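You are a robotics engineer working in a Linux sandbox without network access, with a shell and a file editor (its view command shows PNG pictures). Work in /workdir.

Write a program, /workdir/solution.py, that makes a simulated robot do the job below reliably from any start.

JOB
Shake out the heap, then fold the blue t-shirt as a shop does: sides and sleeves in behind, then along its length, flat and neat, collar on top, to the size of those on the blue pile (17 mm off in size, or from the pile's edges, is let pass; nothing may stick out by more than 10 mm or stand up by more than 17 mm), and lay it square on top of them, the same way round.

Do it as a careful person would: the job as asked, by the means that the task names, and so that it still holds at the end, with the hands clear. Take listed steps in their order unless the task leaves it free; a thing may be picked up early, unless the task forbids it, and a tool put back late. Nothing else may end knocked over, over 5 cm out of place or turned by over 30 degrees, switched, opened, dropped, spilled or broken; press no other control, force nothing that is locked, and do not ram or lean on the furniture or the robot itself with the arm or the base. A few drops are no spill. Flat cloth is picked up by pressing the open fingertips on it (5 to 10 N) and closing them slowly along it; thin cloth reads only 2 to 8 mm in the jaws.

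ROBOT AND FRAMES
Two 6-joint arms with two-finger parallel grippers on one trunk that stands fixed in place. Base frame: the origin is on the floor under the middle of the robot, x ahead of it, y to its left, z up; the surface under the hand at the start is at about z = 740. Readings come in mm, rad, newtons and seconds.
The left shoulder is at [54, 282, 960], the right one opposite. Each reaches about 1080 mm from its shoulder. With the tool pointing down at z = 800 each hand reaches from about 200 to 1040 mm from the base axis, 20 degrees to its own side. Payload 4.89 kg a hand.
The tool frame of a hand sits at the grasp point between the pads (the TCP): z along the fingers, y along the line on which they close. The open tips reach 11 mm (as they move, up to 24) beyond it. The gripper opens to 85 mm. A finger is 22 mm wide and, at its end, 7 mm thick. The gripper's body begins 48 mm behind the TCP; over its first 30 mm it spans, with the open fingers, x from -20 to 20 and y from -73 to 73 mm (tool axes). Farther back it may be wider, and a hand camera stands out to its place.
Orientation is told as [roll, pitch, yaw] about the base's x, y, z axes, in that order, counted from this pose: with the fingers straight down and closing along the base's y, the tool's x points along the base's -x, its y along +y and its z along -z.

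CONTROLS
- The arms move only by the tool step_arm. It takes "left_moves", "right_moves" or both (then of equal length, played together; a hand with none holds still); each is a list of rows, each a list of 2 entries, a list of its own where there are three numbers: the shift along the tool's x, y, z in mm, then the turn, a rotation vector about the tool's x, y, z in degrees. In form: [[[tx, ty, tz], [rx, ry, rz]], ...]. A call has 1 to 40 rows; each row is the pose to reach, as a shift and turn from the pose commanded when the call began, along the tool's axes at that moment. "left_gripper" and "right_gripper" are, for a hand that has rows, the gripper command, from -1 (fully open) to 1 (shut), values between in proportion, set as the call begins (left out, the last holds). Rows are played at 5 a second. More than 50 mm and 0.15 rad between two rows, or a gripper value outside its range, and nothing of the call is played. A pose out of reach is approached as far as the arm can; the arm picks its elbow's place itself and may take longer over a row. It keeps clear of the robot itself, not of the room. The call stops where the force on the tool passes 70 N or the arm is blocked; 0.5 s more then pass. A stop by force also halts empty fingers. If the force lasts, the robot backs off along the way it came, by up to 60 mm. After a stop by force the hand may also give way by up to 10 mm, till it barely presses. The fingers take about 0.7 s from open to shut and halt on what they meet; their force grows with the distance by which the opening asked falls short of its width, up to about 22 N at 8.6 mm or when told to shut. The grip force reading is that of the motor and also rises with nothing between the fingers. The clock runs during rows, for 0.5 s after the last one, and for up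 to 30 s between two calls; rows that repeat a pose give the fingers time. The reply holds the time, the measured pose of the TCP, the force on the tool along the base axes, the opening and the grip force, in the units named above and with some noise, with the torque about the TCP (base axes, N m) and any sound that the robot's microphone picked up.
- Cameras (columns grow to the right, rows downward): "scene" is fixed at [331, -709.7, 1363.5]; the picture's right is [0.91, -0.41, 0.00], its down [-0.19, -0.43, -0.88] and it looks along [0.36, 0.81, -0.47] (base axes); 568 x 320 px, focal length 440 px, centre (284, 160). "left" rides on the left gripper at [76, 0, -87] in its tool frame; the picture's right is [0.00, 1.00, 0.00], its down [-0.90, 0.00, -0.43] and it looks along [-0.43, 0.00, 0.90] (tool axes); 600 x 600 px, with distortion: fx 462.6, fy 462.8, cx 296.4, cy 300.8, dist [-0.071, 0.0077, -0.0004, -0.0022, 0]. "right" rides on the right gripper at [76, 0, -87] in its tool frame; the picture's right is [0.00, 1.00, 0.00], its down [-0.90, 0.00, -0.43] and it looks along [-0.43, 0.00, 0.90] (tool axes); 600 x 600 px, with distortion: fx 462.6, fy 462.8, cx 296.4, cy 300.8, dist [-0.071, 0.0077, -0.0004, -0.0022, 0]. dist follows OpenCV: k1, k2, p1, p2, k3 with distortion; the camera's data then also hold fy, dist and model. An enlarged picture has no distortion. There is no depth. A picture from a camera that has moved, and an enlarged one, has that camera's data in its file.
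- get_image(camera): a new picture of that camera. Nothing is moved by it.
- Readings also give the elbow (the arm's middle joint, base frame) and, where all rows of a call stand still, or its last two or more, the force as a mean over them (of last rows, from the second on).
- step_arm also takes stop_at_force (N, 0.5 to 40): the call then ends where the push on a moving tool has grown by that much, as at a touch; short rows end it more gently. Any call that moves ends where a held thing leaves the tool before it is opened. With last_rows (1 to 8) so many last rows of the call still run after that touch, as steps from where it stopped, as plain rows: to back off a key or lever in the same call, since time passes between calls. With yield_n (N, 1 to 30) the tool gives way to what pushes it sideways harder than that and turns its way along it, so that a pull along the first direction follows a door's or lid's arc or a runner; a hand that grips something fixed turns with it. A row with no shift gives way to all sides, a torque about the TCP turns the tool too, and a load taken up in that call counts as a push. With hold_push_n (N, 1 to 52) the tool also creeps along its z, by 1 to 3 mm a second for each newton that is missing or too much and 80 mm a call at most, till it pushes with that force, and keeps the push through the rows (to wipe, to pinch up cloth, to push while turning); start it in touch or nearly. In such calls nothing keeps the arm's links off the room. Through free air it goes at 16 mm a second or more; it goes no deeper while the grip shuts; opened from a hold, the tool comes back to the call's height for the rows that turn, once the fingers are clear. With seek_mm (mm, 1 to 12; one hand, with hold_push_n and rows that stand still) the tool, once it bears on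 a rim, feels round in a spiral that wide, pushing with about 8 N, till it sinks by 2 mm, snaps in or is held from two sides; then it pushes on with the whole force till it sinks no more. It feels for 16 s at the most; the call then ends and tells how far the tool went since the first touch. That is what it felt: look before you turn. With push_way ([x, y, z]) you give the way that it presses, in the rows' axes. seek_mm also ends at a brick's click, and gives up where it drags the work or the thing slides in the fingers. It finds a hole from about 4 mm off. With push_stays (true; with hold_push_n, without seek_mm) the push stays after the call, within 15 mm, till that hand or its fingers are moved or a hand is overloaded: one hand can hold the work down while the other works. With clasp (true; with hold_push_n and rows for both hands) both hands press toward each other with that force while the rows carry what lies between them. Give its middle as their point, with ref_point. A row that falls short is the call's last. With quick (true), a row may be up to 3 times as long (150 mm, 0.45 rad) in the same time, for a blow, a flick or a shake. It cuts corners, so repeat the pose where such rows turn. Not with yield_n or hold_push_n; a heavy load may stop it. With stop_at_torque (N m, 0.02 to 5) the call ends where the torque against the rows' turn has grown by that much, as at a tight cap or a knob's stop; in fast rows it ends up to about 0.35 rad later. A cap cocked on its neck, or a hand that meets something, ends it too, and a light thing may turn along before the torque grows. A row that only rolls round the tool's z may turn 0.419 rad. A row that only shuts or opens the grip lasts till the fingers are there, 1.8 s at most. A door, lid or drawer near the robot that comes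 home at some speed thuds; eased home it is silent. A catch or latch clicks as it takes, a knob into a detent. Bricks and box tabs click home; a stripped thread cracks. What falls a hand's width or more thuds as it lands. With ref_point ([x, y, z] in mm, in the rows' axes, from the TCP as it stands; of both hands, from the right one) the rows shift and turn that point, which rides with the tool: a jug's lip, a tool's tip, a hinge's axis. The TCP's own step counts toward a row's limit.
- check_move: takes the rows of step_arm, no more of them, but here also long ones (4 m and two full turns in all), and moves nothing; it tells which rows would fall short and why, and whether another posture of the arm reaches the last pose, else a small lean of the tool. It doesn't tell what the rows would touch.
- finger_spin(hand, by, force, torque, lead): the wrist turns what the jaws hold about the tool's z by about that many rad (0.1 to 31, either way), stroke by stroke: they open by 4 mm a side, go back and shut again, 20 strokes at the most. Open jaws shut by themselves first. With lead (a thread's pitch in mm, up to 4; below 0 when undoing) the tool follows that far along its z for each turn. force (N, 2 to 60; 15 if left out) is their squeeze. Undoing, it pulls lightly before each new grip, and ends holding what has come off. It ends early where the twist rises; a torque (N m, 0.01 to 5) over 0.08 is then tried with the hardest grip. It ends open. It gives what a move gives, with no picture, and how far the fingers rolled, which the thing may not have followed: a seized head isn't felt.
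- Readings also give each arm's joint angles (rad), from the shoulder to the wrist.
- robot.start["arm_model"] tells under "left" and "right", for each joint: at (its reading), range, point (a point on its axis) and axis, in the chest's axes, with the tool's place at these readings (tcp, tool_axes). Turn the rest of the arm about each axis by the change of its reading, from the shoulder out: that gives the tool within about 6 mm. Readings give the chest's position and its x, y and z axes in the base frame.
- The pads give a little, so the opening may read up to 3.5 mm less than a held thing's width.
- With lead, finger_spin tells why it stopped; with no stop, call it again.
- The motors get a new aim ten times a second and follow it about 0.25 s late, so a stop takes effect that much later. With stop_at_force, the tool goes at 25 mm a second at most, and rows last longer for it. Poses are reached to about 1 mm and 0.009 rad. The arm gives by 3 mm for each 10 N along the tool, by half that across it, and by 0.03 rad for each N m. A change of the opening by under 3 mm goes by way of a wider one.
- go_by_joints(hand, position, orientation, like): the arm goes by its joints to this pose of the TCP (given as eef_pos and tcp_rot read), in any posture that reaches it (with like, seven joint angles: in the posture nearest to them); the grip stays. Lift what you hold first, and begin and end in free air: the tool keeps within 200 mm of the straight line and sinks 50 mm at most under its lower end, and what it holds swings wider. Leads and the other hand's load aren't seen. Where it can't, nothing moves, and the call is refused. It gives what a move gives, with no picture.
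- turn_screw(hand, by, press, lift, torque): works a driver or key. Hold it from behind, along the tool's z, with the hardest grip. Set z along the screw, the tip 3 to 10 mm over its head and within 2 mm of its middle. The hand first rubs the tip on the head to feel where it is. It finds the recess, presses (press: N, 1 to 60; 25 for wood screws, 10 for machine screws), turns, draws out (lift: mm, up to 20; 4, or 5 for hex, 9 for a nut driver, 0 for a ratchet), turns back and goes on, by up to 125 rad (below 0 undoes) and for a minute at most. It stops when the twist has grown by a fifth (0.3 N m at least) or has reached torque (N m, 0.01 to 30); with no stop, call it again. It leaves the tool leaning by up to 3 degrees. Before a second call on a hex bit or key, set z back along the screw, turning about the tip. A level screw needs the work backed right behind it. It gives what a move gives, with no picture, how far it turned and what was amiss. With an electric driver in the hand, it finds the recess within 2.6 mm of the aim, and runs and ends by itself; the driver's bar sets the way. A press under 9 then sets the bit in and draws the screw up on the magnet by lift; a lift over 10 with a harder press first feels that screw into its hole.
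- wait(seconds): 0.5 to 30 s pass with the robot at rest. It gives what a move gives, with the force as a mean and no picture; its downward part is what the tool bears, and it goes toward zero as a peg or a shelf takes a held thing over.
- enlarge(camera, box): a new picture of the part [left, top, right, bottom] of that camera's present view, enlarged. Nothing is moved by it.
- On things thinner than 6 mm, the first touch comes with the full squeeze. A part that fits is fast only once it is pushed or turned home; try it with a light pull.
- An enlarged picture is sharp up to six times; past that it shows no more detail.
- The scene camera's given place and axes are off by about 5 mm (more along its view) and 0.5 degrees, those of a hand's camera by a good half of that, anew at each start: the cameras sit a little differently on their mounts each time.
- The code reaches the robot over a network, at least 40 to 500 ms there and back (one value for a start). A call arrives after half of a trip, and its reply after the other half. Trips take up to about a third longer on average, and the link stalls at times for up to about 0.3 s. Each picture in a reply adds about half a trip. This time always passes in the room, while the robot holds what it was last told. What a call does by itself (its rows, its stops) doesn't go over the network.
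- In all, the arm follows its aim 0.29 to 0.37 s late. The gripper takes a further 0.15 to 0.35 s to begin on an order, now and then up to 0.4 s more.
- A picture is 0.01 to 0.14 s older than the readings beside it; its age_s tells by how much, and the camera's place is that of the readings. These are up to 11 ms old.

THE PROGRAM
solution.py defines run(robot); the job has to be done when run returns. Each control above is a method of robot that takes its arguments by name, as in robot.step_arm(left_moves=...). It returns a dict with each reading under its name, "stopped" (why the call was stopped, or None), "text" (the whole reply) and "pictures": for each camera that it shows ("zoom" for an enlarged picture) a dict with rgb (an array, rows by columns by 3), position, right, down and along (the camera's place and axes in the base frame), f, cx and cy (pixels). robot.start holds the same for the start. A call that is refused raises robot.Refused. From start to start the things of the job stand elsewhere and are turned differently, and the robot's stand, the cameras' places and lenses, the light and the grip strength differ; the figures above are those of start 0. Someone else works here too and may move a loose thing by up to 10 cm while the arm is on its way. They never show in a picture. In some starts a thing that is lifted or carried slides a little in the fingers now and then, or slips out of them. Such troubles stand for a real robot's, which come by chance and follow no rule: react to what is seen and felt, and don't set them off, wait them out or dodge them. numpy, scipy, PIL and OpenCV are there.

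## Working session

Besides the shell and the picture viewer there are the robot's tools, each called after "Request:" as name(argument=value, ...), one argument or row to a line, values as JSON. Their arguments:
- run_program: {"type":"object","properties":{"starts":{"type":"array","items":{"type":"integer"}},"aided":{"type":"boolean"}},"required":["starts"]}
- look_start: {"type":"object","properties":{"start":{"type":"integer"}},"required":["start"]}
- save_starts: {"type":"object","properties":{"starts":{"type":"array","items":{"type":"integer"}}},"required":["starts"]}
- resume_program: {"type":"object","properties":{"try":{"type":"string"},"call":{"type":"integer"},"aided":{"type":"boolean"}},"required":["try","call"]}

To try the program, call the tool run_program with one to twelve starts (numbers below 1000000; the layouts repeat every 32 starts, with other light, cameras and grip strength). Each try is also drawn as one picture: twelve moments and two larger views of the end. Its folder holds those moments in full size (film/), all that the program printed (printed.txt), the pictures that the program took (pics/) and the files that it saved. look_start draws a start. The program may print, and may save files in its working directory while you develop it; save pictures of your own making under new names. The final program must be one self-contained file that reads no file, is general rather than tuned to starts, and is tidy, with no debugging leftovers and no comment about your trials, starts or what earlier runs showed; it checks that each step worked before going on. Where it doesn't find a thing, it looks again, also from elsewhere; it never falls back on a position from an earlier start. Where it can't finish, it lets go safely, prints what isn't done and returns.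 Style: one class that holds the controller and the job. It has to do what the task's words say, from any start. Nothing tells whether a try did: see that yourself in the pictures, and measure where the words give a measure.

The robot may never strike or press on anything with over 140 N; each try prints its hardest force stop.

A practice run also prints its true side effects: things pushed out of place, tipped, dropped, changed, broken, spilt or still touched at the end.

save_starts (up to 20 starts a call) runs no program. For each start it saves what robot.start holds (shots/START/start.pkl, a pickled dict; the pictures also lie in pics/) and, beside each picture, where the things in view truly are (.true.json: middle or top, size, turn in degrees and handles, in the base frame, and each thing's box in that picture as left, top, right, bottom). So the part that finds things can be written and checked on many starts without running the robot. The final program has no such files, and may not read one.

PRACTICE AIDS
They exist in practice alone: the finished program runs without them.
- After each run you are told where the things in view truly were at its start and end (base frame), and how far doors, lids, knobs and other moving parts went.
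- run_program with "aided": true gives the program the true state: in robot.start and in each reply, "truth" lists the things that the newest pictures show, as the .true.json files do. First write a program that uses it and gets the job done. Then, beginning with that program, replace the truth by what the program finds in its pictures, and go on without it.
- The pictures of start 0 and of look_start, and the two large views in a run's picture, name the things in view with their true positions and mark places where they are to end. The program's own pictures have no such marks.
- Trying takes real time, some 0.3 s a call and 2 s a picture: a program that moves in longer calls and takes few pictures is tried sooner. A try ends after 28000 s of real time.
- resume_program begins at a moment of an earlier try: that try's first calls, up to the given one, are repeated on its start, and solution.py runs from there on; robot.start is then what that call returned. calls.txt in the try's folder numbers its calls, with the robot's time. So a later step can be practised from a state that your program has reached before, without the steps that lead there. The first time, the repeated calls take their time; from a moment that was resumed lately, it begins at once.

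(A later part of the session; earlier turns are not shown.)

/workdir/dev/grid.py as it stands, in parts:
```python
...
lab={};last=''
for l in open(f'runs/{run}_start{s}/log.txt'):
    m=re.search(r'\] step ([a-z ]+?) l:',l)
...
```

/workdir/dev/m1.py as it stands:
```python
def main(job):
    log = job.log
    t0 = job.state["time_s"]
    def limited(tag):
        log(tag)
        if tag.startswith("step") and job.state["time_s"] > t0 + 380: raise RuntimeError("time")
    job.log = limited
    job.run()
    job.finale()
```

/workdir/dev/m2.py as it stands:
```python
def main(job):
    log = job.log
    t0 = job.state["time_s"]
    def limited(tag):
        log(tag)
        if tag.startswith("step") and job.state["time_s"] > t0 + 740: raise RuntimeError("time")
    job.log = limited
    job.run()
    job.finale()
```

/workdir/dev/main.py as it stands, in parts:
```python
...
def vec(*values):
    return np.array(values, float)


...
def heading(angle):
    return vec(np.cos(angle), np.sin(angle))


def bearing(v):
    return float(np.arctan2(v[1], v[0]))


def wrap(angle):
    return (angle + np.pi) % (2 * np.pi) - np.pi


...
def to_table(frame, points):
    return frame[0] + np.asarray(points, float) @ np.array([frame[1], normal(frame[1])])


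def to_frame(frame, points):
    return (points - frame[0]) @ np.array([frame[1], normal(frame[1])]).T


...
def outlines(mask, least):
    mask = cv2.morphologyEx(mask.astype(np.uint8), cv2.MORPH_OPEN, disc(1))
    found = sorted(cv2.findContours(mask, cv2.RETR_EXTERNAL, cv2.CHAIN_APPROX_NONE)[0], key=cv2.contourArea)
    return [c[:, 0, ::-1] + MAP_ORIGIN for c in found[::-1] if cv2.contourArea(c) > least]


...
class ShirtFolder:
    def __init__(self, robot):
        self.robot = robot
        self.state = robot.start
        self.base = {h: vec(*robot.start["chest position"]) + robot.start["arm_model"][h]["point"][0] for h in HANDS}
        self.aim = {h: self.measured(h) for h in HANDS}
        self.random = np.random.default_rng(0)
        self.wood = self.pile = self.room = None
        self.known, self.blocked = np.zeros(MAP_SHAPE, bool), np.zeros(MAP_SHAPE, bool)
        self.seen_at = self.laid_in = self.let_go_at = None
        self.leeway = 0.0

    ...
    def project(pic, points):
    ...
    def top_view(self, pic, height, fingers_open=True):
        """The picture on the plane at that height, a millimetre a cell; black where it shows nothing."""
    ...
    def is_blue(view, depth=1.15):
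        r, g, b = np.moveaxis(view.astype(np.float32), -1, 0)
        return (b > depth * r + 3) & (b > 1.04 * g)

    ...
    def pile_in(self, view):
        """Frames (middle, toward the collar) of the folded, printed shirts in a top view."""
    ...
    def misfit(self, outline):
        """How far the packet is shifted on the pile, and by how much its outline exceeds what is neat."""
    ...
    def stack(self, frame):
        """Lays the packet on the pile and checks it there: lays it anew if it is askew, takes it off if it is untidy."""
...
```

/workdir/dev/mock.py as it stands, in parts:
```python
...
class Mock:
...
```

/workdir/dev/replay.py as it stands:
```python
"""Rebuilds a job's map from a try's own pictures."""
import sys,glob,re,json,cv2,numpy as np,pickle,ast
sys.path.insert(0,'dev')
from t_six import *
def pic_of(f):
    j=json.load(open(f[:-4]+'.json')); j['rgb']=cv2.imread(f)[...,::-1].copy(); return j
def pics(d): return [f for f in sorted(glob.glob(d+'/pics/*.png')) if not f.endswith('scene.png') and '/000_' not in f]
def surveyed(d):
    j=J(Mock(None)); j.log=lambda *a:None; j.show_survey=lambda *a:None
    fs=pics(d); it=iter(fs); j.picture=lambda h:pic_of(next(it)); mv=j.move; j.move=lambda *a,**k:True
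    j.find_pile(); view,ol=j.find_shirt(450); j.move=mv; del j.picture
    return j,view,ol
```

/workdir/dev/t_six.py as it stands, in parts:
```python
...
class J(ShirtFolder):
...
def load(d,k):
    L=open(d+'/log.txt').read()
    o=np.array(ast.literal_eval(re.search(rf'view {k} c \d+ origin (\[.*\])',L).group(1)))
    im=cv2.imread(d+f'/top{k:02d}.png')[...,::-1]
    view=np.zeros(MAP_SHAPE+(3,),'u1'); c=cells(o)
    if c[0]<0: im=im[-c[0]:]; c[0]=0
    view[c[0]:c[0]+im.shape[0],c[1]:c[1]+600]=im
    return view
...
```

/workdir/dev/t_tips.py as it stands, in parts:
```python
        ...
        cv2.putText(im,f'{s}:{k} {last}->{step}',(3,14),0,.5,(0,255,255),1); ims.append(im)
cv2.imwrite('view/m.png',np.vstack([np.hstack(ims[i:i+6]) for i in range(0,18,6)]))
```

View /workdir/runs/031_start29/film.png

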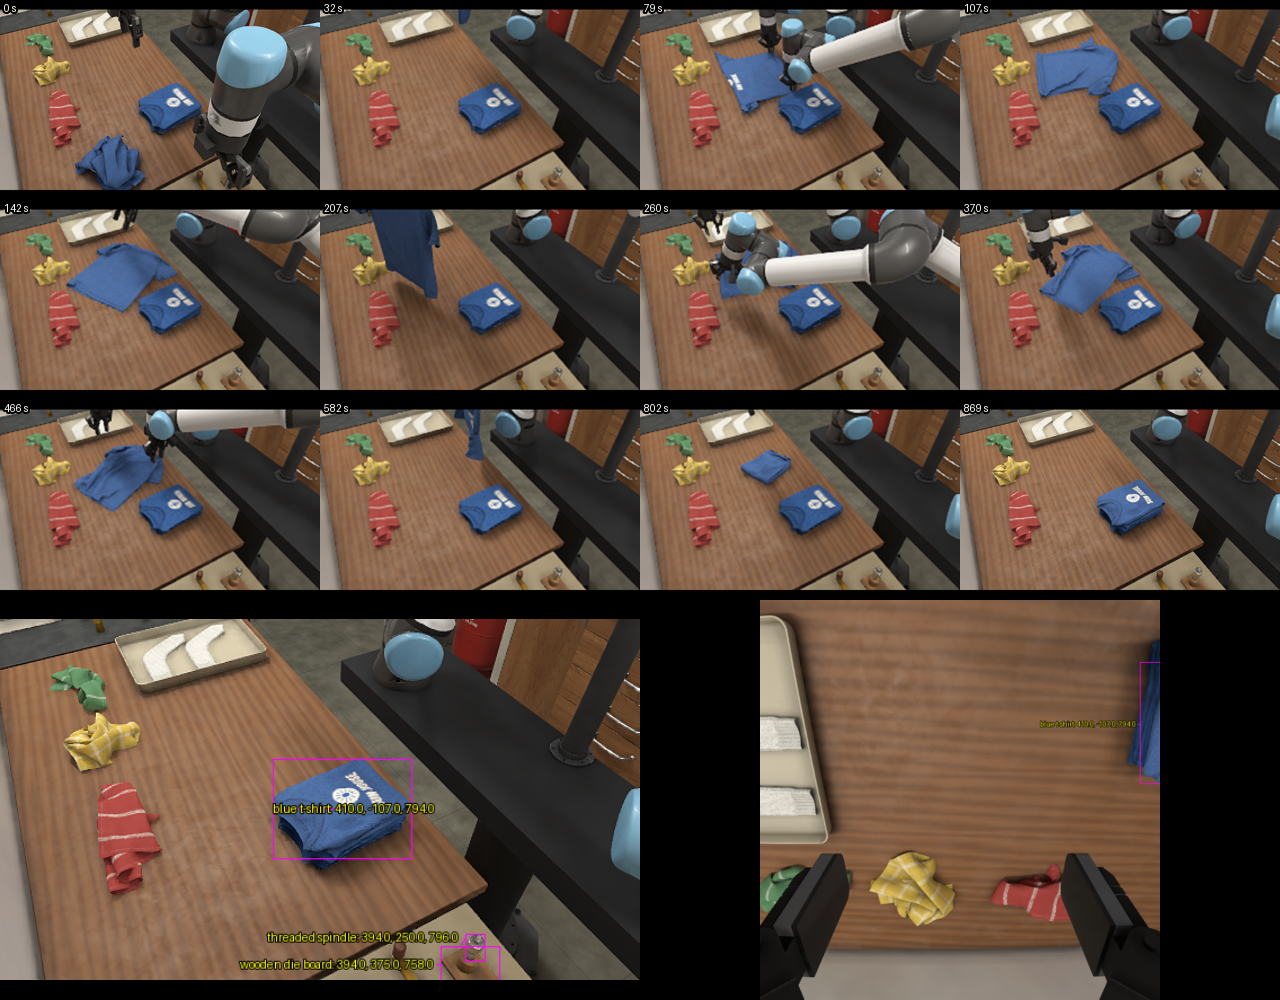

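```bash
cd /workdir; cat > dev/t_end.py <<'EOF'
import sys; sys.path.insert(0,'dev')
from replay import *
run=sys.argv[1]
TRUE={51:((462,-213,-84),(474,-205,-87)),55:((494,-107,-88),(504,-102,-91)),58:((418,-192,-97),(428,-195,-100)),49:((475,-118,-75),(485,-105,-78)),
56:((425,-154,-88),(435,-149,-91)),59:((475,-133,-88),(485,-128,-91)),197:((424,197,-73),(433,208,-75)),201:((419,328,-80),(430,340,-83)),
28:((398,-92,-93),(408,-92,-95)),29:((421,-118,-85),(433,-110,-87)),30:((476,-130,-72),(485,-119,-75)),31:((429,-132,-68),(437,-125,-70))}
exec(open('dev/true_more.py').read()) if glob.glob('dev/true_more.py') else None
ims=[]
for s in map(int,sys.argv[2:]):
    d=f'runs/{run}_start{s}'; fs=pics(d); p=pic_of(fs[-1])
    j=J(Mock(None)); j.log=lambda *a:None
    t,b=TRUE[s]; fr=(vec(*t[:2]),heading(np.radians(t[2]+90))); fb=(vec(*b[:2]),heading(np.radians(b[2]+90)))
    u,w=np.meshgrid(np.arange(150,-150,-.75),np.arange(150,-150,-.75),indexing='ij'); P=to_table(fr,np.stack([u,w],-1))
    X=np.dstack([P,np.full(u.shape,740+56.)]).astype('f4'); im=cv2.remap(p['rgb'],*J.project(p,X),cv2.INTER_CUBIC)[...,::-1].copy()
    im=np.uint8(np.clip(im*(160/np.median(im[100:300,100:300,0])),0,255))
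    px=lambda q:np.int32(np.round([(150-q[1])/.75,(150-q[0])/.75]))
    cv2.rectangle(im,px((114.5,94.5)),px((-114.5,-94.5)),(0,255,255),1)
    cv2.rectangle(im,px((124.5,104.5)),px((-124.5,-104.5)),(0,0,255),1)
    cv2.rectangle(im,px((97.5,77.5)),px((-97.5,-77.5)),(0,255,0),1)
    view=j.top_view(p,58); o=min(outlines(j.is_blue(view),20000),key=lambda o:np.linalg.norm(o.mean(0)-fr[0]))
    U,V=to_frame(fr,o).T
    pr=j.pile_in(j.top_view(p,65))
    print(s,fs[-1][-14:],'u',U.min().round(),U.max().round(),'v',V.min().round(),V.max().round(),'print',to_frame(fr,pr[0][0]).round() if pr else None, round(np.degrees(wrap(bearing(pr[0][1])-bearing(fr[1]))),1) if pr else None)
    cv2.putText(im,str(s),(3,14),0,0.5,(0,255,255),1); ims.append(im)
n=3
while len(ims)%n: ims.append(ims[0]*0)
cv2.imwrite('view/m.png',np.vstack([np.hstack(ims[i:i+n]) for i in range(0,len(ims),n)]))
EOF
python3 dev/t_end.py 031 51 55 58 49 56 59 && cp view/m.png view/e1.png; python3 dev/t_end.py 031 197 201 28 29 30 31 && cp view/m.png view/e2.png
```

```text
51 /346_right.png u -122.0 110.0 v -87.0 95.0 print [ 6. -3.] -5.6
55 /212_right.png u -126.0 109.0 v -91.0 107.0 print [-1.  7.] -1.3
58 /225_right.png u -120.0 112.0 v -94.0 92.0 print [  3. -10.] 3.4
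49 /217_right.png u -115.0 115.0 v -109.0 96.0 print [ 8. -3.] -1.0
56 /334_right.png u -125.0 113.0 v -93.0 112.0 print [7. 9.] -2.6
59 /218_right.png u -117.0 116.0 v -90.0 111.0 print [12.  5.] -6.5
197 s/343_left.png u -113.0 118.0 v -94.0 99.0 print [10.  1.] -1.4
201 s/244_left.png u -120.0 118.0 v -95.0 97.0 print [ 7. -2.] -3.4
28 /221_right.png u -118.0 122.0 v -97.0 100.0 print [8. 9.] 0.6
29 /467_right.png u -112.0 113.0 v -85.0 101.0 print [8. 4.] -1.9
30 /209_right.png u -117.0 122.0 v -84.0 99.0 print [14.  6.] 1.5
31 /220_right.png u -111.0 131.0 v -95.0 107.0 print [18. -4.] -5.3
```

View /workdir/view/e1.png

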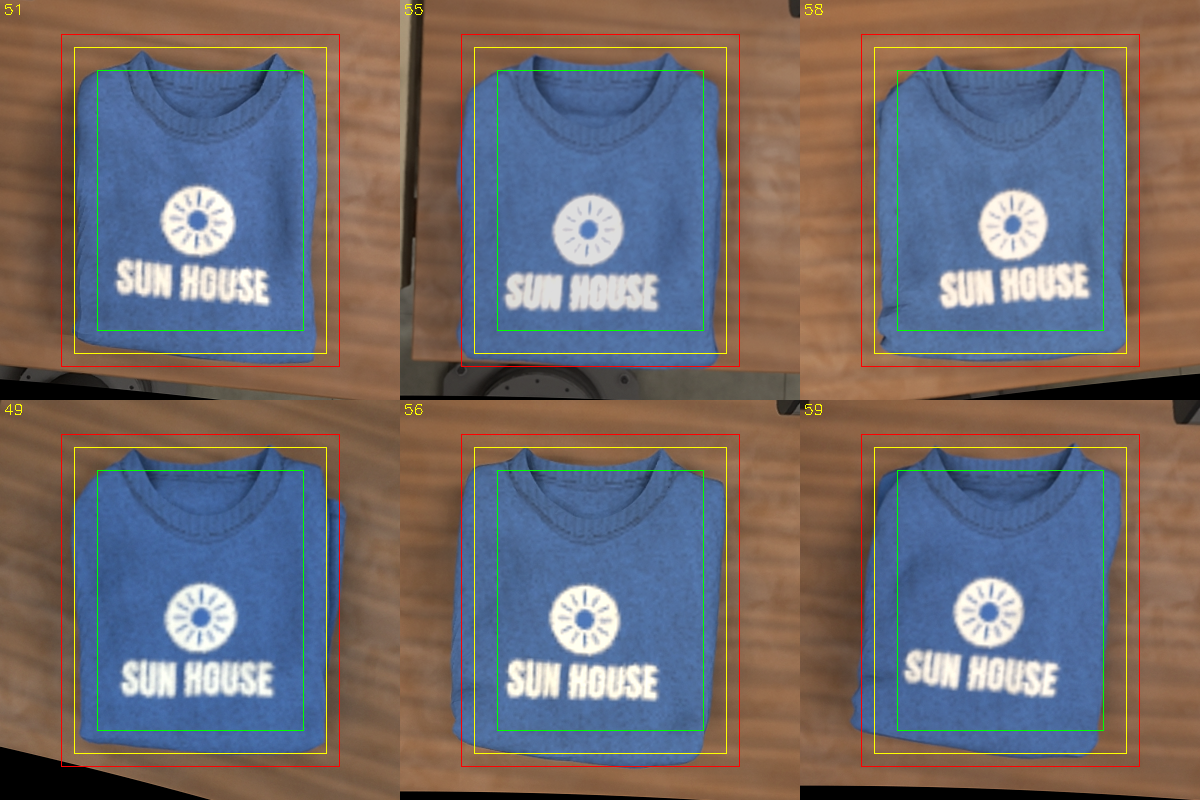

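View /workdir/view/e2.png

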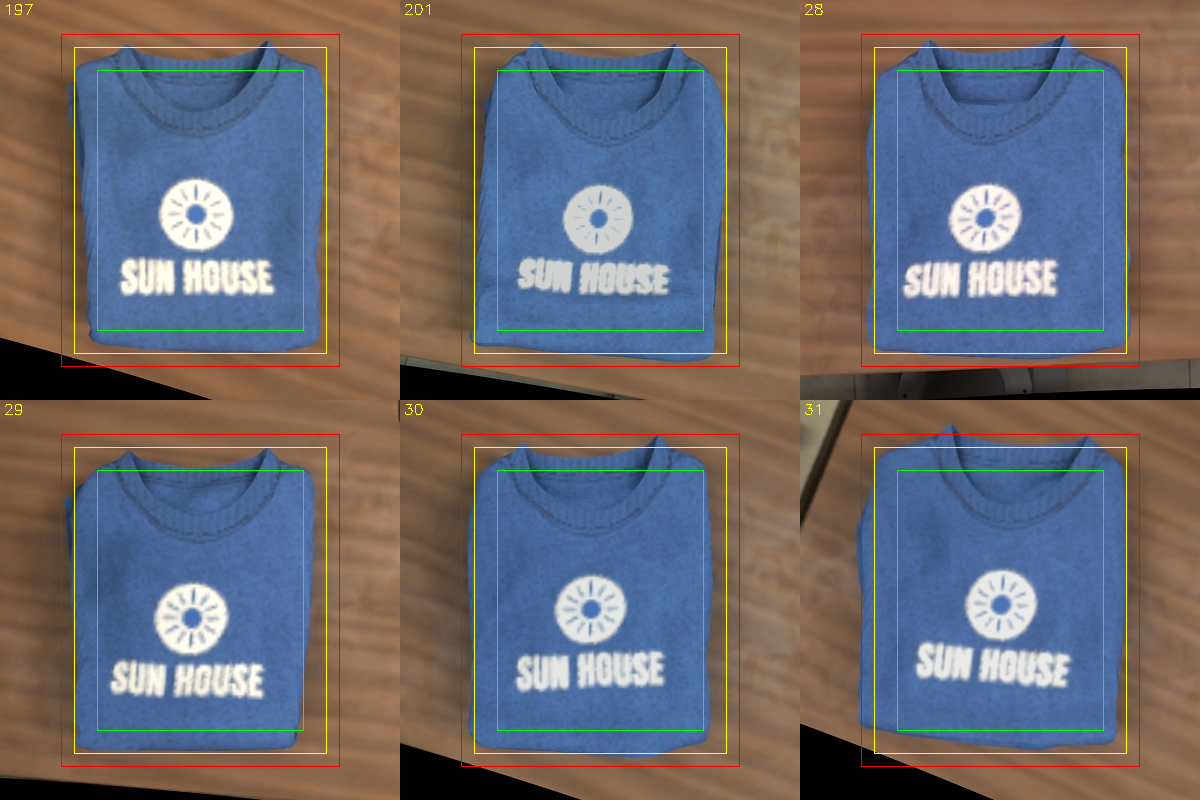

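```bash
cd /workdir; cat > dev/t_end2.py <<'EOF'
import sys; sys.path.insert(0,'dev')
from replay import *
src=open('dev/t_end.py').read(); exec(src[src.index('TRUE='):src.index('ims=[]')])
run=sys.argv[1]; ims=[]
for s in map(int,sys.argv[2:]):
    d=f'runs/{run}_start{s}'; fs=pics(d); p=pic_of(fs[-1])
    j=J(Mock(None)); j.log=lambda *a:None
    t,b=TRUE[s]; fr=(vec(*t[:2]),heading(np.radians(t[2]+90)))
    same=[f for f in fs[:-1] if f[-8:]==fs[-1][-8:] and np.linalg.norm(vec(*json.load(open(f[:-4]+'.json'))['position'])-p['position'])<25]
    q=pic_of(same[-1]); 
    pile=j.pile_in(j.top_view(q,38))[0]; j.pile=pile
    o0=min(outlines(j.is_blue(j.top_view(q,38)),20000),key=lambda o:np.linalg.norm(o.mean(0)-fr[0])); U0,V0=to_frame(pile,o0).T
    view=j.top_view(p,58); o=min(outlines(j.is_blue(view),20000),key=lambda o:np.linalg.norm(o.mean(0)-fr[0]))
    U,V=to_frame(pile,o).T
    pr=j.pile_in(j.top_view(p,65))[0]
    sh,ex=j.misfit(o)
    print(s,[f.split('/')[-1][:3] for f in same],fs[-1].split('/')[-1][:3],'pile err',to_frame(fr,pile[0]).round(1),round(np.degrees(wrap(bearing(pile[1])-bearing(fr[1]))),1),
      'pile u',U0.min().round(),U0.max().round(),'v',V0.min().round(),V0.max().round(),'| packet u',U.min().round(),U.max().round(),'v',V.min().round(),V.max().round(),
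      'turn',round(np.degrees(wrap(bearing(pr[1])-bearing(pile[1]))),1),'shift',sh.round(),'excess',round(ex,1))
    u,w=np.meshgrid(np.arange(150,-150,-.75),np.arange(150,-150,-.75),indexing='ij'); P=to_table(pile,np.stack([u,w],-1))
    px=lambda q:np.int32(np.round([(150-q[1])/.75,(150-q[0])/.75]))
    pair=[]
    for pp,h in((q,38.),(p,56.)):
        X=np.dstack([P,np.full(u.shape,740+h)]).astype('f4'); im=cv2.remap(pp['rgb'],*J.project(pp,X),cv2.INTER_CUBIC)[...,::-1].copy()
        im=np.uint8(np.clip(im*(160/np.median(im[100:300,100:300,0])),0,255))
        cv2.rectangle(im,px((114.5,94.5)),px((-114.5,-94.5)),(0,255,255),1)
        cv2.rectangle(im,px((131.5,111.5)),px((-131.5,-111.5)),(0,0,255),1)
        cv2.putText(im,str(s),(3,14),0,0.5,(0,255,255),1); pair.append(im)
    ims.append(np.vstack(pair))
cv2.imwrite('view/m.png',np.hstack(ims))
EOF
python3 dev/t_end2.py 031 51 55 58 197 201 28 29 30; python3 dev/t_end2.py 031 49 56 59 31
```

```text
    RESULT edges [0.3 0.8] [ 5.9 -4.8] bulge 5.0 proud 8.2 width 177.9
51 ['308'] 346 pile err [-0.2  0.8] -2.5 pile u -110.0 108.0 v -89.0 91.0 | packet u -119.0 111.0 v -91.0 95.0 turn -3.1 shift [-6.  1.] excess -5.0
    RESULT edges [1.6 5.5] [11.4  4. ] bulge 4.9 proud 12.4 width 191.6
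55 ['175'] 212 pile err [-1.5  6.6] -1.8 pile u -110.0 109.0 v -90.0 92.0 | packet u -123.0 113.0 v -97.0 101.0 turn 0.5 shift [-10.   1.] excess -3.6
    RESULT edges [ 2.4 -1.4] [5.9 3.6] bulge 1.1 proud 7.3 width 184.3
58 ['186'] 225 pile err [-1.4  1.6] 0.2 pile u -108.0 107.0 v -88.0 90.0 | packet u -118.0 113.0 v -96.0 91.0 turn 3.1 shift [-3. -4.] excess -8.7
    RESULT edges [ 5.3 -0.1] [ 2.1 -2.3] bulge 9.0 proud 8.9 width 179.5
197 ['305'] 343 pile err [ 0.9 -2. ] 0.6 pile u -109.0 110.0 v -89.0 91.0 | packet u -114.0 116.0 v -92.0 100.0 turn -1.9 shift [3. 0.] excess -1.0
    RESULT edges [ 7.  -1.3] [4.2 0.2] bulge 2.9 proud 7.4 width 180.8
201 ['202'] 244 pile err [0.3 0.8] -2.3 pile u -109.0 107.0 v -89.0 90.0 | packet u -118.0 118.0 v -94.0 92.0 turn -1.1 shift [ 3. -0.] excess -6.8
    RESULT edges [12.   7.3] [4. 4.] bulge 2.0 proud 12.0 width 193.2
28 ['181'] 221 pile err [-1.3 -0.2] -0.1 pile u -110.0 110.0 v -90.0 92.0 | packet u -117.0 123.0 v -97.0 100.0 turn 0.7 shift [8. 3.] excess -2.0
    RESULT edges [ 1.1 -4.9] [1.  1.3] bulge 5.3 proud 4.2 width 178.4
29 ['429'] 467 pile err [0.8 9.7] 0.2 pile u -109.0 108.0 v -91.0 91.0 | packet u -113.0 112.0 v -95.0 91.0 turn -2.1 shift [ 0. -1.] excess -4.7
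    RESULT edges [9.5 3. ] [ 4.5 -5.4] bulge 2.2 proud 9.5 width 179.5
30 ['170'] 209 pile err [1.7 3.4] -0.6 pile u -109.0 107.0 v -88.0 90.0 | packet u -119.0 121.0 v -87.0 96.0 turn 2.2 shift [5. 3.] excess -3.9
    RESULT edges [4.3 3.1] [1.7 8.3] bulge 7.3 proud 15.5 width 193.3
49 ['178'] 217 pile err [-0.7 -2.1] -0.1 pile u -109.0 109.0 v -89.0 91.0 | packet u -114.0 115.0 v -107.0 98.0 turn -0.9 shift [ 3. -5.] excess -0.5
    RESULT edges [3.7 7.2] [9.2 7.3] bulge 2.3 proud 12.5 width 196.5
56 ['297'] 334 pile err [ 0.2 10.2] -2.6 pile u -109.0 108.0 v -89.0 91.0 | packet u -123.0 115.0 v -101.0 99.0 turn -0.0 shift [-6. -0.] excess -3.5
    RESULT edges [ 8.3 -4.3] [3.2 4.1] bulge 2.2 proud 8.3 width 181.8
59 ['180'] 218 pile err [ 3.4 13.2] -6.0 pile u -109.0 107.0 v -88.0 91.0 | packet u -117.0 119.0 v -97.0 89.0 turn -0.5 shift [ 5. -4.] excess -6.6
    RESULT edges [14.1  8. ] [0.8 7.2] bulge 4.1 proud 14.1 width 197.2
31 ['181'] 220 pile err [4.9 5.2] -1.1 pile u -110.0 108.0 v -89.0 92.0 | packet u -116.0 125.0 v -100.0 103.0 turn -4.2 shift [13.  1.] excess -1.9
```

View /workdir/view/m.png

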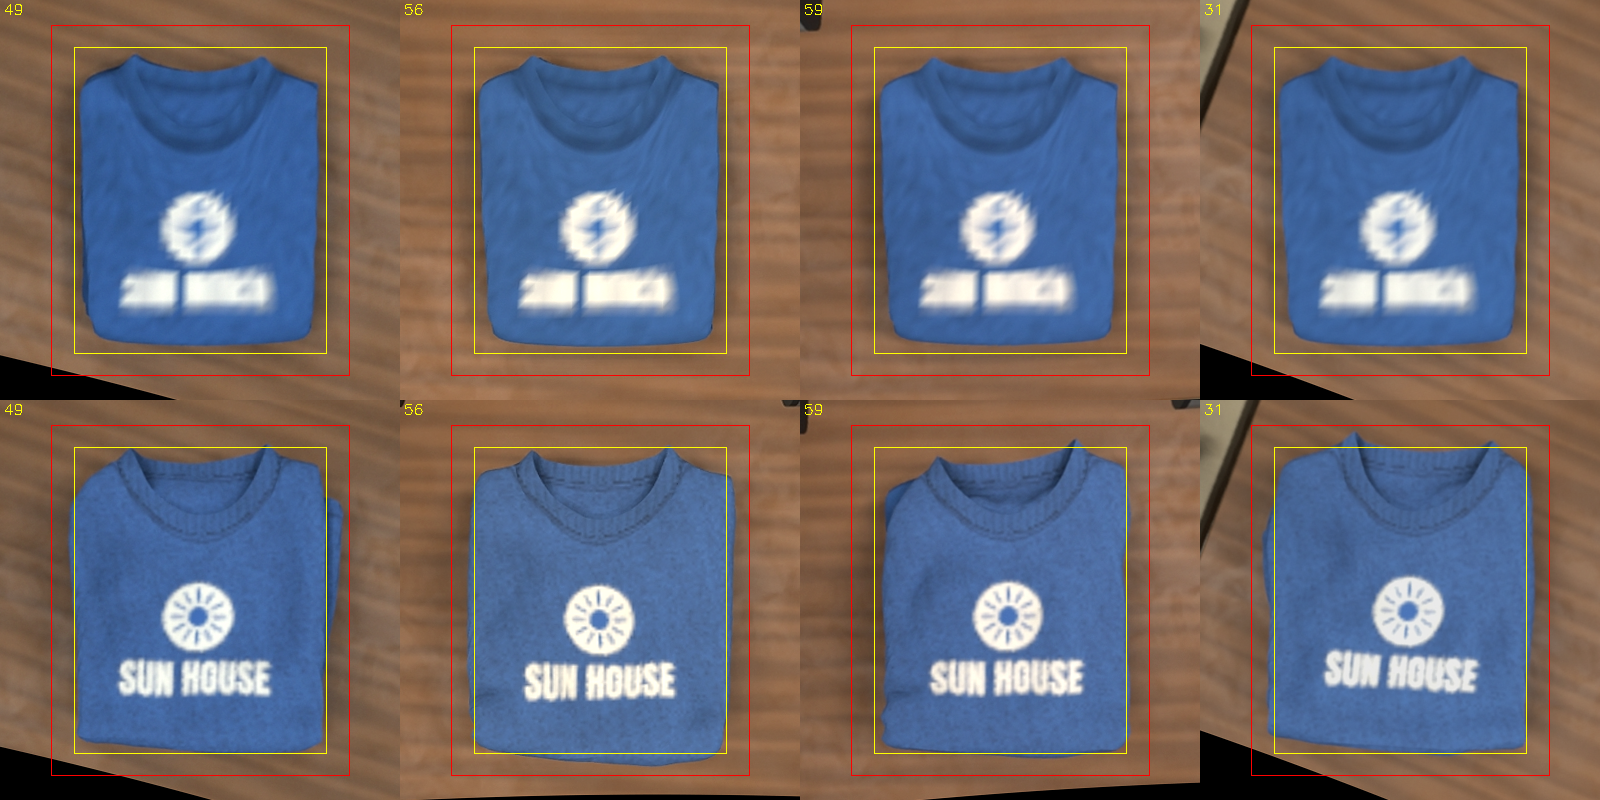

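```bash
cd /workdir; cat > dev/t_pilemove.py <<'EOF'
import sys; sys.path.insert(0,'dev')
from replay import *
from multiprocessing import Pool
src=open('dev/t_end.py').read(); exec(src[src.index('TRUE='):src.index('ims=[]')])
run=sys.argv[1]
def one(s):
    d=f'runs/{run}_start{s}'; j=J(Mock(None)); j.log=lambda *a:None
    t,b=TRUE[s]; fr=(vec(*t[:2]),heading(np.radians(t[2]+90))); out=[f'== {s}']
    for f in pics(d):
        p=pic_of(f)
        if p['position'][2]<1130: continue
        for pile in j.pile_in(j.top_view(p,38)):
            if np.linalg.norm(pile[0]-fr[0])<60: out.append(f"{f.split('/')[-1][:5]} {to_frame(fr,pile[0]).round()} {np.degrees(wrap(bearing(pile[1])-bearing(fr[1]))):.1f}")
    return ' | '.join(out)
for l in Pool(4).map(one,list(map(int,sys.argv[2:]))): print(l)
EOF
python3 dev/t_pilemove.py 031 59 56 29 55 31 51; python3 - <<'EOF'
import cv2,glob,numpy as np
ims=[]
for s in (51,55,58,49,56,59,197,201,28,29,30,31):
    im=cv2.imread(f'runs/031_start{s}/film.png')[620:980,0:640]
    m=(im[...,0]>240)&(im[...,2]>240)&(im[...,1]<40)
    f=cv2.imread(sorted(glob.glob(f'runs/031_start{s}/film/*.png'))[-1]); b=(f[...,0]>1.6*f[...,2].astype(float)+10)&(f[...,0]>1.25*f[...,1])
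    n,l,st,c=cv2.connectedComponentsWithStats(cv2.morphologyEx(np.uint8(b),cv2.MORPH_CLOSE,np.ones((7,7))))
    k=1+st[1:,4].argmax(); x,y=c[k]; h=int(max(st[k,2],st[k,3])*0.62)
    cr=cv2.getRectSubPix(f,(2*h,int(1.6*h)),(float(x),float(y))); cr=cv2.resize(cr,(400,320),interpolation=cv2.INTER_CUBIC); cv2.putText(cr,str(s),(3,14),0,0.5,(0,255,255),1); ims.append(cr)
print(f.shape)
cv2.imwrite('view/m.png',np.vstack([np.hstack(ims[i:i+4]) for i in (0,4,8)]))
EOF
```

```text
== 59 | 003_r [-2. -2.] -0.0 | 038_r [-1. -3.] 0.3 | 064_r [-1. -3.] 0.3 | 086_r [ 5. 10.] -6.2 | 109_r [ 5. 11.] -6.5 | 161_r [ 4. 11.] -6.2 | 180_r [ 3. 13.] -6.0 | 192_r [ 8. 12.] -5.6 | 218_r [11.  4.] -6.5
== 56 | 003_r [-2.  3.] -0.2 | 038_r [-2.  3.] -0.2 | 065_r [-2.  4.] 0.5 | 087_r [-1. 12.] -2.1 | 117_r [-0. 12.] -2.4 | 138_r [-1. 12.] -2.3 | 162_r [-0. 12.] -2.2 | 183_r [-0. 12.] -2.0 | 207_r [-0. 12.] -2.9 | 230_r [-1. 12.] -2.9 | 246_r [-1. 12.] -2.4 | 279_r [-0. 11.] -2.9 | 297_r [ 0. 10.] -2.6 | 309_r [-1.  7.] -2.3 | 334_r [6. 9.] -2.7
== 29 | 003_r [-1. -3.] 0.7 | 038_r [-1. -3.] 0.8 | 064_r [-1. -3.] 1.4 | 087_r [-1. -3.] 0.9 | 106_r [-1. -2.] 0.9 | 132_r [-1. -2.] 0.9 | 153_r [-1. -2.] 1.4 | 194_r [1. 9.] 0.5 | 211_r [1. 9.] 0.2 | 213_r [0. 9.] 0.4 | 229_r [1. 9.] 0.3 | 252_r [1. 9.] 0.4 | 279_r [0. 9.] 0.4 | 302_r [1. 9.] 0.5 | 304_r [-0.  9.] 0.2 | 324_r [1. 9.] 1.0 | 343_r [0. 9.] 0.6 | 365_r [1. 9.] 0.5 | 378_r [1. 9.] 0.3 | 380_r [0. 9.] 0.3 | 394_r [1. 9.] 0.4 | 412_r [1. 9.] 0.4 | 429_r [ 1. 10.] 0.2 | 442_r [ 3. 10.] 0.7 | 467_r [7. 4.] -1.9
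== 55 | 002_l [-2.  1.] -0.5 | 003_r [-3.  3.] -0.2 | 035_r [-3.  3.] -0.1 | 059_r [-3.  3.] 0.0 | 081_r [-1.  8.] -1.8 | 104_r [-2.  8.] -2.2 | 156_r [-2.  8.] -2.3 | 175_r [-2.  7.] -1.8 | 186_r [-1.  4.] -1.3 | 212_r [-2.  7.] -1.3
== 31 | 003_r [ 1. -0.] 0.3 | 041_r [ 1. -1.] 0.4 | 068_r [ 1. -1.] 0.4 | 113_r [4. 3.] 0.2 | 162_r [5. 3.] 0.3 | 181_r [5. 5.] -1.1 | 220_r [17. -5.] -5.2
== 51 | 003_r [-4. -3.] 0.0 | 039_r [-4. -3.] 0.2 | 065_r [-4. -3.] 0.3 | 086_r [-2. -0.] -2.1 | 113_r [-2. -0.] -2.2 | 131_r [-2. -0.] -2.4 | 155_r [-2. -0.] -2.3 | 158_r [-2. -1.] -2.6 | 181_r [-2. -1.] -2.2 | 203_r [-2. -0.] -2.3 | 224_r [-2. -0.] -2.1 | 226_r [-3. -1.] -2.5 | 240_r [-2. -1.] -2.5 | 242_r [-2. -0.] -2.3 | 256_r [-2. -0.] -2.4 | 272_r [-2. -0.] -2.2 | 288_r [-2. -1.] -2.3 | 308_r [-0.  1.] -2.5 | 320_r [ 4. -3.] -2.2 | 346_r [ 5. -3.] -5.6
(400, 640, 3)
```

View /workdir/view/m.png

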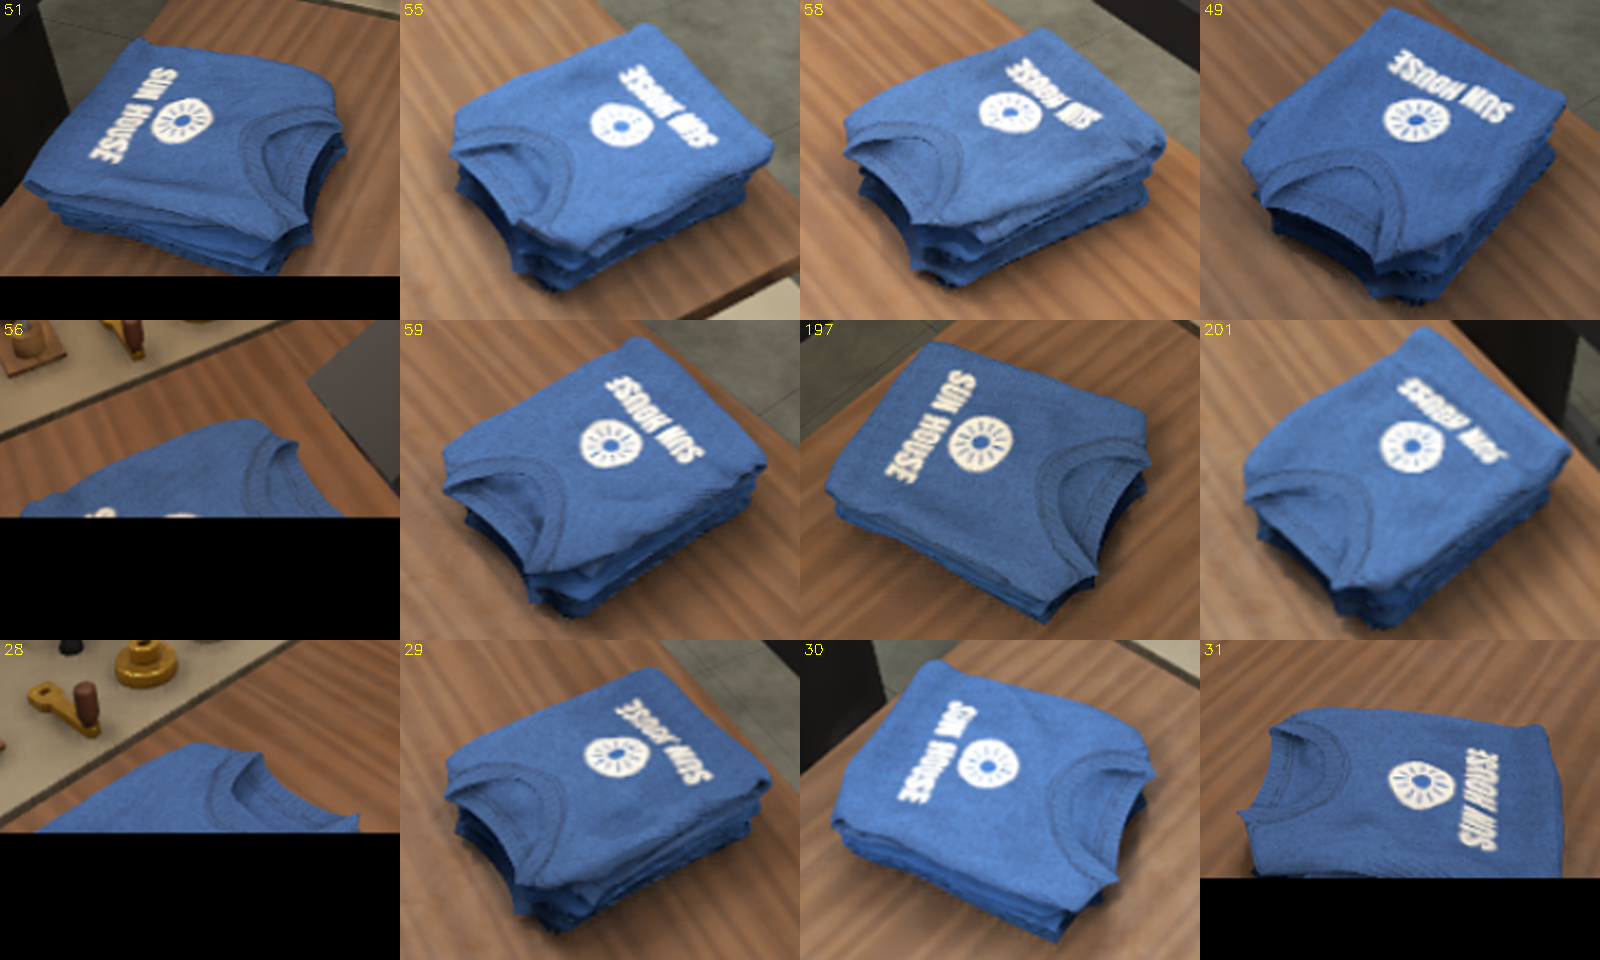

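```bash
cd /workdir; sed -n 55,92p runs/031_start59/calls.txt | cut -c1-260; ls runs/031_start59/pics | grep png | sed -n 1,30p | tr '\n' ' '; python3 - <<'EOF'
import sys; sys.path.insert(0,'dev')
from replay import *
ims=[]
for s,ks in((59,(64,86)),(56,(65,87)),(55,(59,81))):
    fs=[f for f in pics(f'runs/031_start{s}') if ks[0]<=int(f.split('/')[-1][:3])<=ks[1]]
    print(s,[f.split('/')[-1] for f in fs])
    row=[cv2.resize(cv2.imread(f),(260,260),interpolation=cv2.INTER_AREA) for f in fs][:6]
    while len(row)<6: row.append(row[0]*0)
    ims.append(np.hstack(row))
cv2.imwrite('view/m.png',np.vstack(ims))
EOF
```

```text
55 121.3 s step_arm
56 122.8 s step_arm
57 124.2 s step_arm
58 125.3 s step_arm
59 128.2 s step_arm
60 129.3 s step_arm
61 130.9 s step_arm
62 132.8 s step_arm
63 137.1 s step_arm
64 137.2 s get_image
65 137.4 s get_image
66 142.1 s step_arm
67 142.3 s get_image
68 148.4 s step_arm
69 148.6 s get_image
70 149.0 s get_image
71 151.3 s step_arm
72 152.5 s step_arm
73 154.4 s step_arm
74 158.2 s step_arm
75 160.1 s step_arm
76 161.1 s step_arm
77 163.2 s step_arm
78 165.2 s step_arm
79 169.7 s step_arm
80 171.3 s step_arm
81 173.2 s step_arm
82 177.6 s step_arm
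83 177.8 s get_image
84 178.0 s get_image
85 183.2 s step_arm
86 183.3 s get_image
87 187.1 s step_arm
88 187.2 s get_image
89 189.5 s step_arm
90 190.8 s step_arm
91 192.0 s step_arm
92 197.9 s step_arm
000_left.png 000_right.png 000_scene.png 002_left.png 003_right.png 006_right.png 008_left.png 009_right.png 034_left.png 035_right.png 038_right.png 041_left.png 042_right.png 061_left.png 062_right.png 064_right.png 067_left.png 068_right.png 083_left.png 084_right.png 086_right.png 089_left.png 090_right.png 105_left.png 106_right.png 109_right.png 111_right.png 121_right.png 124_right.png 126_right.png 59 ['064_right.png', '067_left.png', '068_right.png', '083_left.png', '084_right.png', '086_right.png']
56 ['065_right.png', '068_left.png', '069_right.png', '084_left.png', '085_right.png', '087_right.png']
55 ['059_right.png', '062_left.png', '063_right.png', '078_left.png', '079_right.png', '081_right.png']
```

View /workdir/view/m.png

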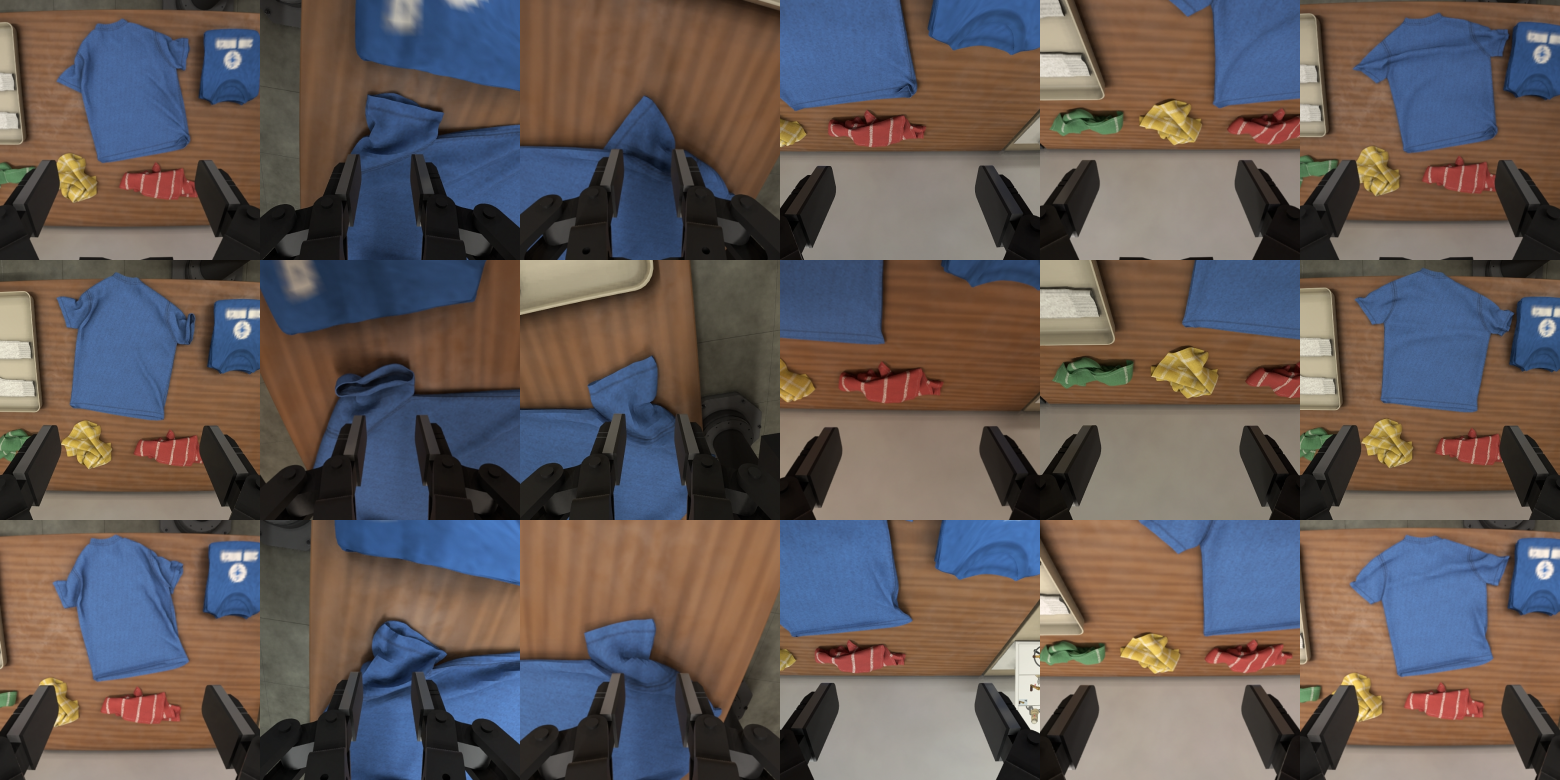

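```bash
cd /workdir; grep -n "true\|truth" dev/debug.py dev/m1.py dev/m2.py | cut -c1-260; grep -h "RESULT" runs/02[5-9]_start*/log.txt | grep -i "true" | tail -30 | cut -c1-260; f=$(ls shots/*/pics/*right*.true.json | head -1); python3 -c "
import json,sys
d=json.load(open('$f'))
for t in (d if isinstance(d,list) else d.get('things',d)):
    if 'shirt' in str(t): print(t)
"
```

```text
dev/debug.py:8:    """Passes calls on and keeps the newest truth."""
dev/debug.py:10:        self._r = robot; self.start = robot.start; self.Refused = robot.Refused; self.truth = {}; self.calls = 0
dev/debug.py:14:        for t in reply.get("truth", []) or []:
dev/debug.py:15:            self.truth[t["name"] + (str(round(t["centre"][2] / 21)) if t["name"].startswith("folded") else "")] = t
dev/debug.py:40:        if not self.robot.truth or self.laid_in is None or self.shots > 6: return
dev/debug.py:41:        self.robot.get_image(camera="scene"); t = self.robot.truth.get("blue t-shirt")
dev/debug.py:44:        t = self.robot.truth.get("blue t-shirt")
dev/debug.py:46:            print("    truth top", t["top_z"] - TABLE, "open", t["lies_open"], "c", t["centre"], "own", np.array(t["own_corners"]).astype(int).tolist(), "neck", t["neck"])
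dev/debug.py:67:        for k, t in self.robot.truth.items():
dev/debug.py:68:            if k.startswith("folded"): self.note("   true", t["centre"], t["yaw"] + 90)
dev/debug.py:79:        t, p = self.robot.truth.get("blue t-shirt"), self.robot.truth.get("folded blue t-shirt37")
dev/debug.py:82:            print("    RESULT true top", t["top_z"] - 781, "corners", f(to_frame(fr, np.array(t["corners"])[:, :2])), "own", f(to_frame(fr, np.array(t["own_corners"])[:, :2])),
dev/debug.py:94:        for k, t in self.robot.truth.items():
    RESULT true top 35.0 corners [[-112, 96], [-95, -73], [98, -78], [64, 119]] own [[63, 26], [93, -37], [34, 60], [34, 9]] neck [105, 13] pile est [-4, -1] -0.3
    RESULT true top 39.0 corners [[-101, 85], [-106, -94], [109, -91], [84, 94]] own [[74, 51], [43, -38], [12, 40], [39, -27]] neck [115, -22] pile est [1, 3] -0.1
    RESULT true top 35.0 corners [[-97, 89], [-106, -87], [101, -102], [96, 82]] own [[78, 32], [70, -44], [35, 45], [27, -44]] neck [112, -13] pile est [1, -2] -0.4
    RESULT true top 37.0 corners [[-106, 90], [-106, -83], [106, -82], [97, 94]] own [[76, 30], [74, -33], [21, 50], [8, 12]] neck [108, -1] pile est [1, -2] 0.4
    RESULT true top 38.0 corners [[-108, -90], [107, -74], [91, 89], [-109, 82]] own [[72, 59], [62, -32], [5, 55], [3, -40]] neck [107, 12] pile est [0, -2] 0.1
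    RESULT true top 41.0 corners [[-104, -85], [99, -98], [108, 87], [-101, 84]] own [[66, 26], [46, -30], [7, 4], [8, -7]] neck [113, -1] pile est [0, -2] -0.0
    RESULT true top 38.0 corners [[-109, -86], [99, -81], [94, 76], [-106, 86]] own [[70, 48], [53, -33], [17, 39], [7, -39]] neck [101, -1] pile est [0, 0] 0.4
    RESULT true top 34.0 corners [[-109, -87], [102, -80], [95, 79], [-106, 86]] own [[73, 50], [58, -35], [22, 40], [7, -38]] neck [106, 0] pile est [0, 0] 0.4
    RESULT true top 33.0 corners [[-107, -85], [102, -73], [97, 86], [-105, 80]] own [[80, 20], [62, -33], [22, 36], [34, -43]] neck [112, 5] pile est [1, -3] -0.1
    RESULT true top 30.0 corners [[-107, -85], [104, -75], [99, 88], [-105, 81]] own [[81, 20], [62, -33], [24, 37], [33, -42]] neck [113, 5] pile est [1, -3] -0.1
    RESULT true top 34.0 corners [[-104, 87], [-105, -84], [95, -100], [90, 88]] own [[87, 59], [90, -50], [24, 31], [-3, -45]] neck [100, -1] pile est [0, -2] 1.1
    RESULT true top 34.0 corners [[-103, 87], [-105, -84], [95, -100], [92, 86]] own [[88, 60], [91, -50], [26, 33], [-3, -44]] neck [104, -2] pile est [0, -2] 1.1
    RESULT true top 34.0 corners [[-100, 98], [-110, -77], [85, -104], [99, 97]] own [[103, 52], [94, -44], [31, 34], [27, -24]] neck [100, -6] pile est [0, -2] 0.1
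    RESULT true top 34.0 corners [[-100, 98], [-110, -77], [85, -104], [98, 98]] own [[103, 53], [94, -44], [35, 35], [26, -23]] neck [101, -7] pile est [0, -2] 0.1
    RESULT true top 31.0 corners [[-102, 97], [-109, -75], [93, -96], [102, 96]] own [[106, 45], [100, -30], [48, 33], [37, -7]] neck [98, 0] pile est [1, -2] 0.1
    RESULT true top 31.0 corners [[-103, 98], [-109, -75], [92, -96], [101, 98]] own [[107, 46], [100, -30], [47, 33], [36, -6]] neck [99, -1] pile est [1, -2] 0.1
    RESULT true top 35.0 corners [[-99, 88], [-109, -88], [96, -81], [104, 77]] own [[87, 18], [74, -28], [7, 23], [15, -65]] neck [103, -3] pile est [-1, 0] -0.6
    RESULT true top 33.0 corners [[-98, 87], [-107, -89], [101, -80], [104, 78]] own [[87, 18], [75, -28], [8, 23], [16, -64]] neck [106, -1] pile est [-1, 0] -0.6
    RESULT true top 35.0 corners [[-98, 91], [-110, -91], [90, -99], [80, 101]] own [[89, 68], [74, -35], [23, 35], [31, -30]] neck [101, -4] pile est [0, -1] 0.4
    RESULT true top 34.0 corners [[-98, 91], [-111, -91], [97, -95], [73, 108]] own [[90, 67], [76, -35], [25, 35], [33, -30]] neck [107, -6] pile est [0, -1] 0.4
    RESULT true top 34.0 corners [[-105, 90], [-101, -93], [102, -102], [103, 103]] own [[66, 44], [79, -84], [21, 28], [53, -30]] neck [119, -7] pile est [5, 2] 0.4
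    RESULT true top 31.0 corners [[-106, 90], [-101, -92], [103, -101], [104, 103]] own [[69, 43], [81, -83], [21, 28], [54, -30]] neck [121, -5] pile est [5, 2] 0.4
    RESULT true top 38.0 corners [[-108, 89], [-110, -94], [94, -96], [91, 105]] own [[65, 44], [83, -84], [30, 4], [39, -17]] neck [105, -4] pile est [5, 2] 0.4
    RESULT true top 38.0 corners [[-108, 89], [-108, -94], [95, -93], [92, 105]] own [[65, 44], [84, -84], [32, 3], [40, -17]] neck [108, -4] pile est [5, 2] 0.4
    RESULT true top 34.0 corners [[-111, 91], [-114, -93], [83, -103], [90, 101]] own [[63, 40], [75, -58], [22, 1], [36, -8]] neck [100, -8] pile est [5, 2] 0.4
    RESULT true top 33.0 corners [[-109, 91], [-113, -93], [85, -102], [91, 102]] own [[64, 41], [78, -55], [23, 0], [37, -8]] neck [104, -7] pile est [5, 2] 0.4
    RESULT true top 39.0 corners [[-114, -91], [88, -102], [100, 73], [-106, 86]] own [[82, 48], [61, -41], [-4, 17], [14, -43]] neck [105, -14] pile est [-5, 1] -0.1
    RESULT true top 34.0 corners [[-113, -93], [92, -105], [102, 72], [-105, 85]] own [[83, 48], [63, -45], [-7, 10], [17, -44]] neck [111, -17] pile est [-5, 1] -0.1
    RESULT true top 43.0 corners [[-107, -88], [97, -75], [75, 82], [-105, 82]] own [[68, 33], [50, -25], [6, 12], [-9, -53]] neck [99, -4] pile est [-3, -2] 0.3
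    RESULT true top 38.0 corners [[-106, -89], [102, -76], [113, 48], [-103, 81]] own [[78, 31], [56, -26], [11, 14], [-9, -51]] neck [108, -5] pile est [-3, -2] 0.3
{'name': 'blue t-shirt', 'centre': [725.0, -27.0, 768.0], 'corners': [[639.0, 56.0, 753.0], [704.0, -137.0, 751.0], [839.0, -82.0, 747.0], [735.0, 72.0, 778.0]], 'top_z': 813.0, 'own_corners': [[663.0, -6.0, 742.0], [687.0, -94.0, 742.0], [716.0, -123.0, 741.0], [686.0, 58.0, 741.0]], 'lies_open': 0.2, 'neck': [824.0, -53.0, 742.0], 'box': [525, 229, 612, 381]}
```

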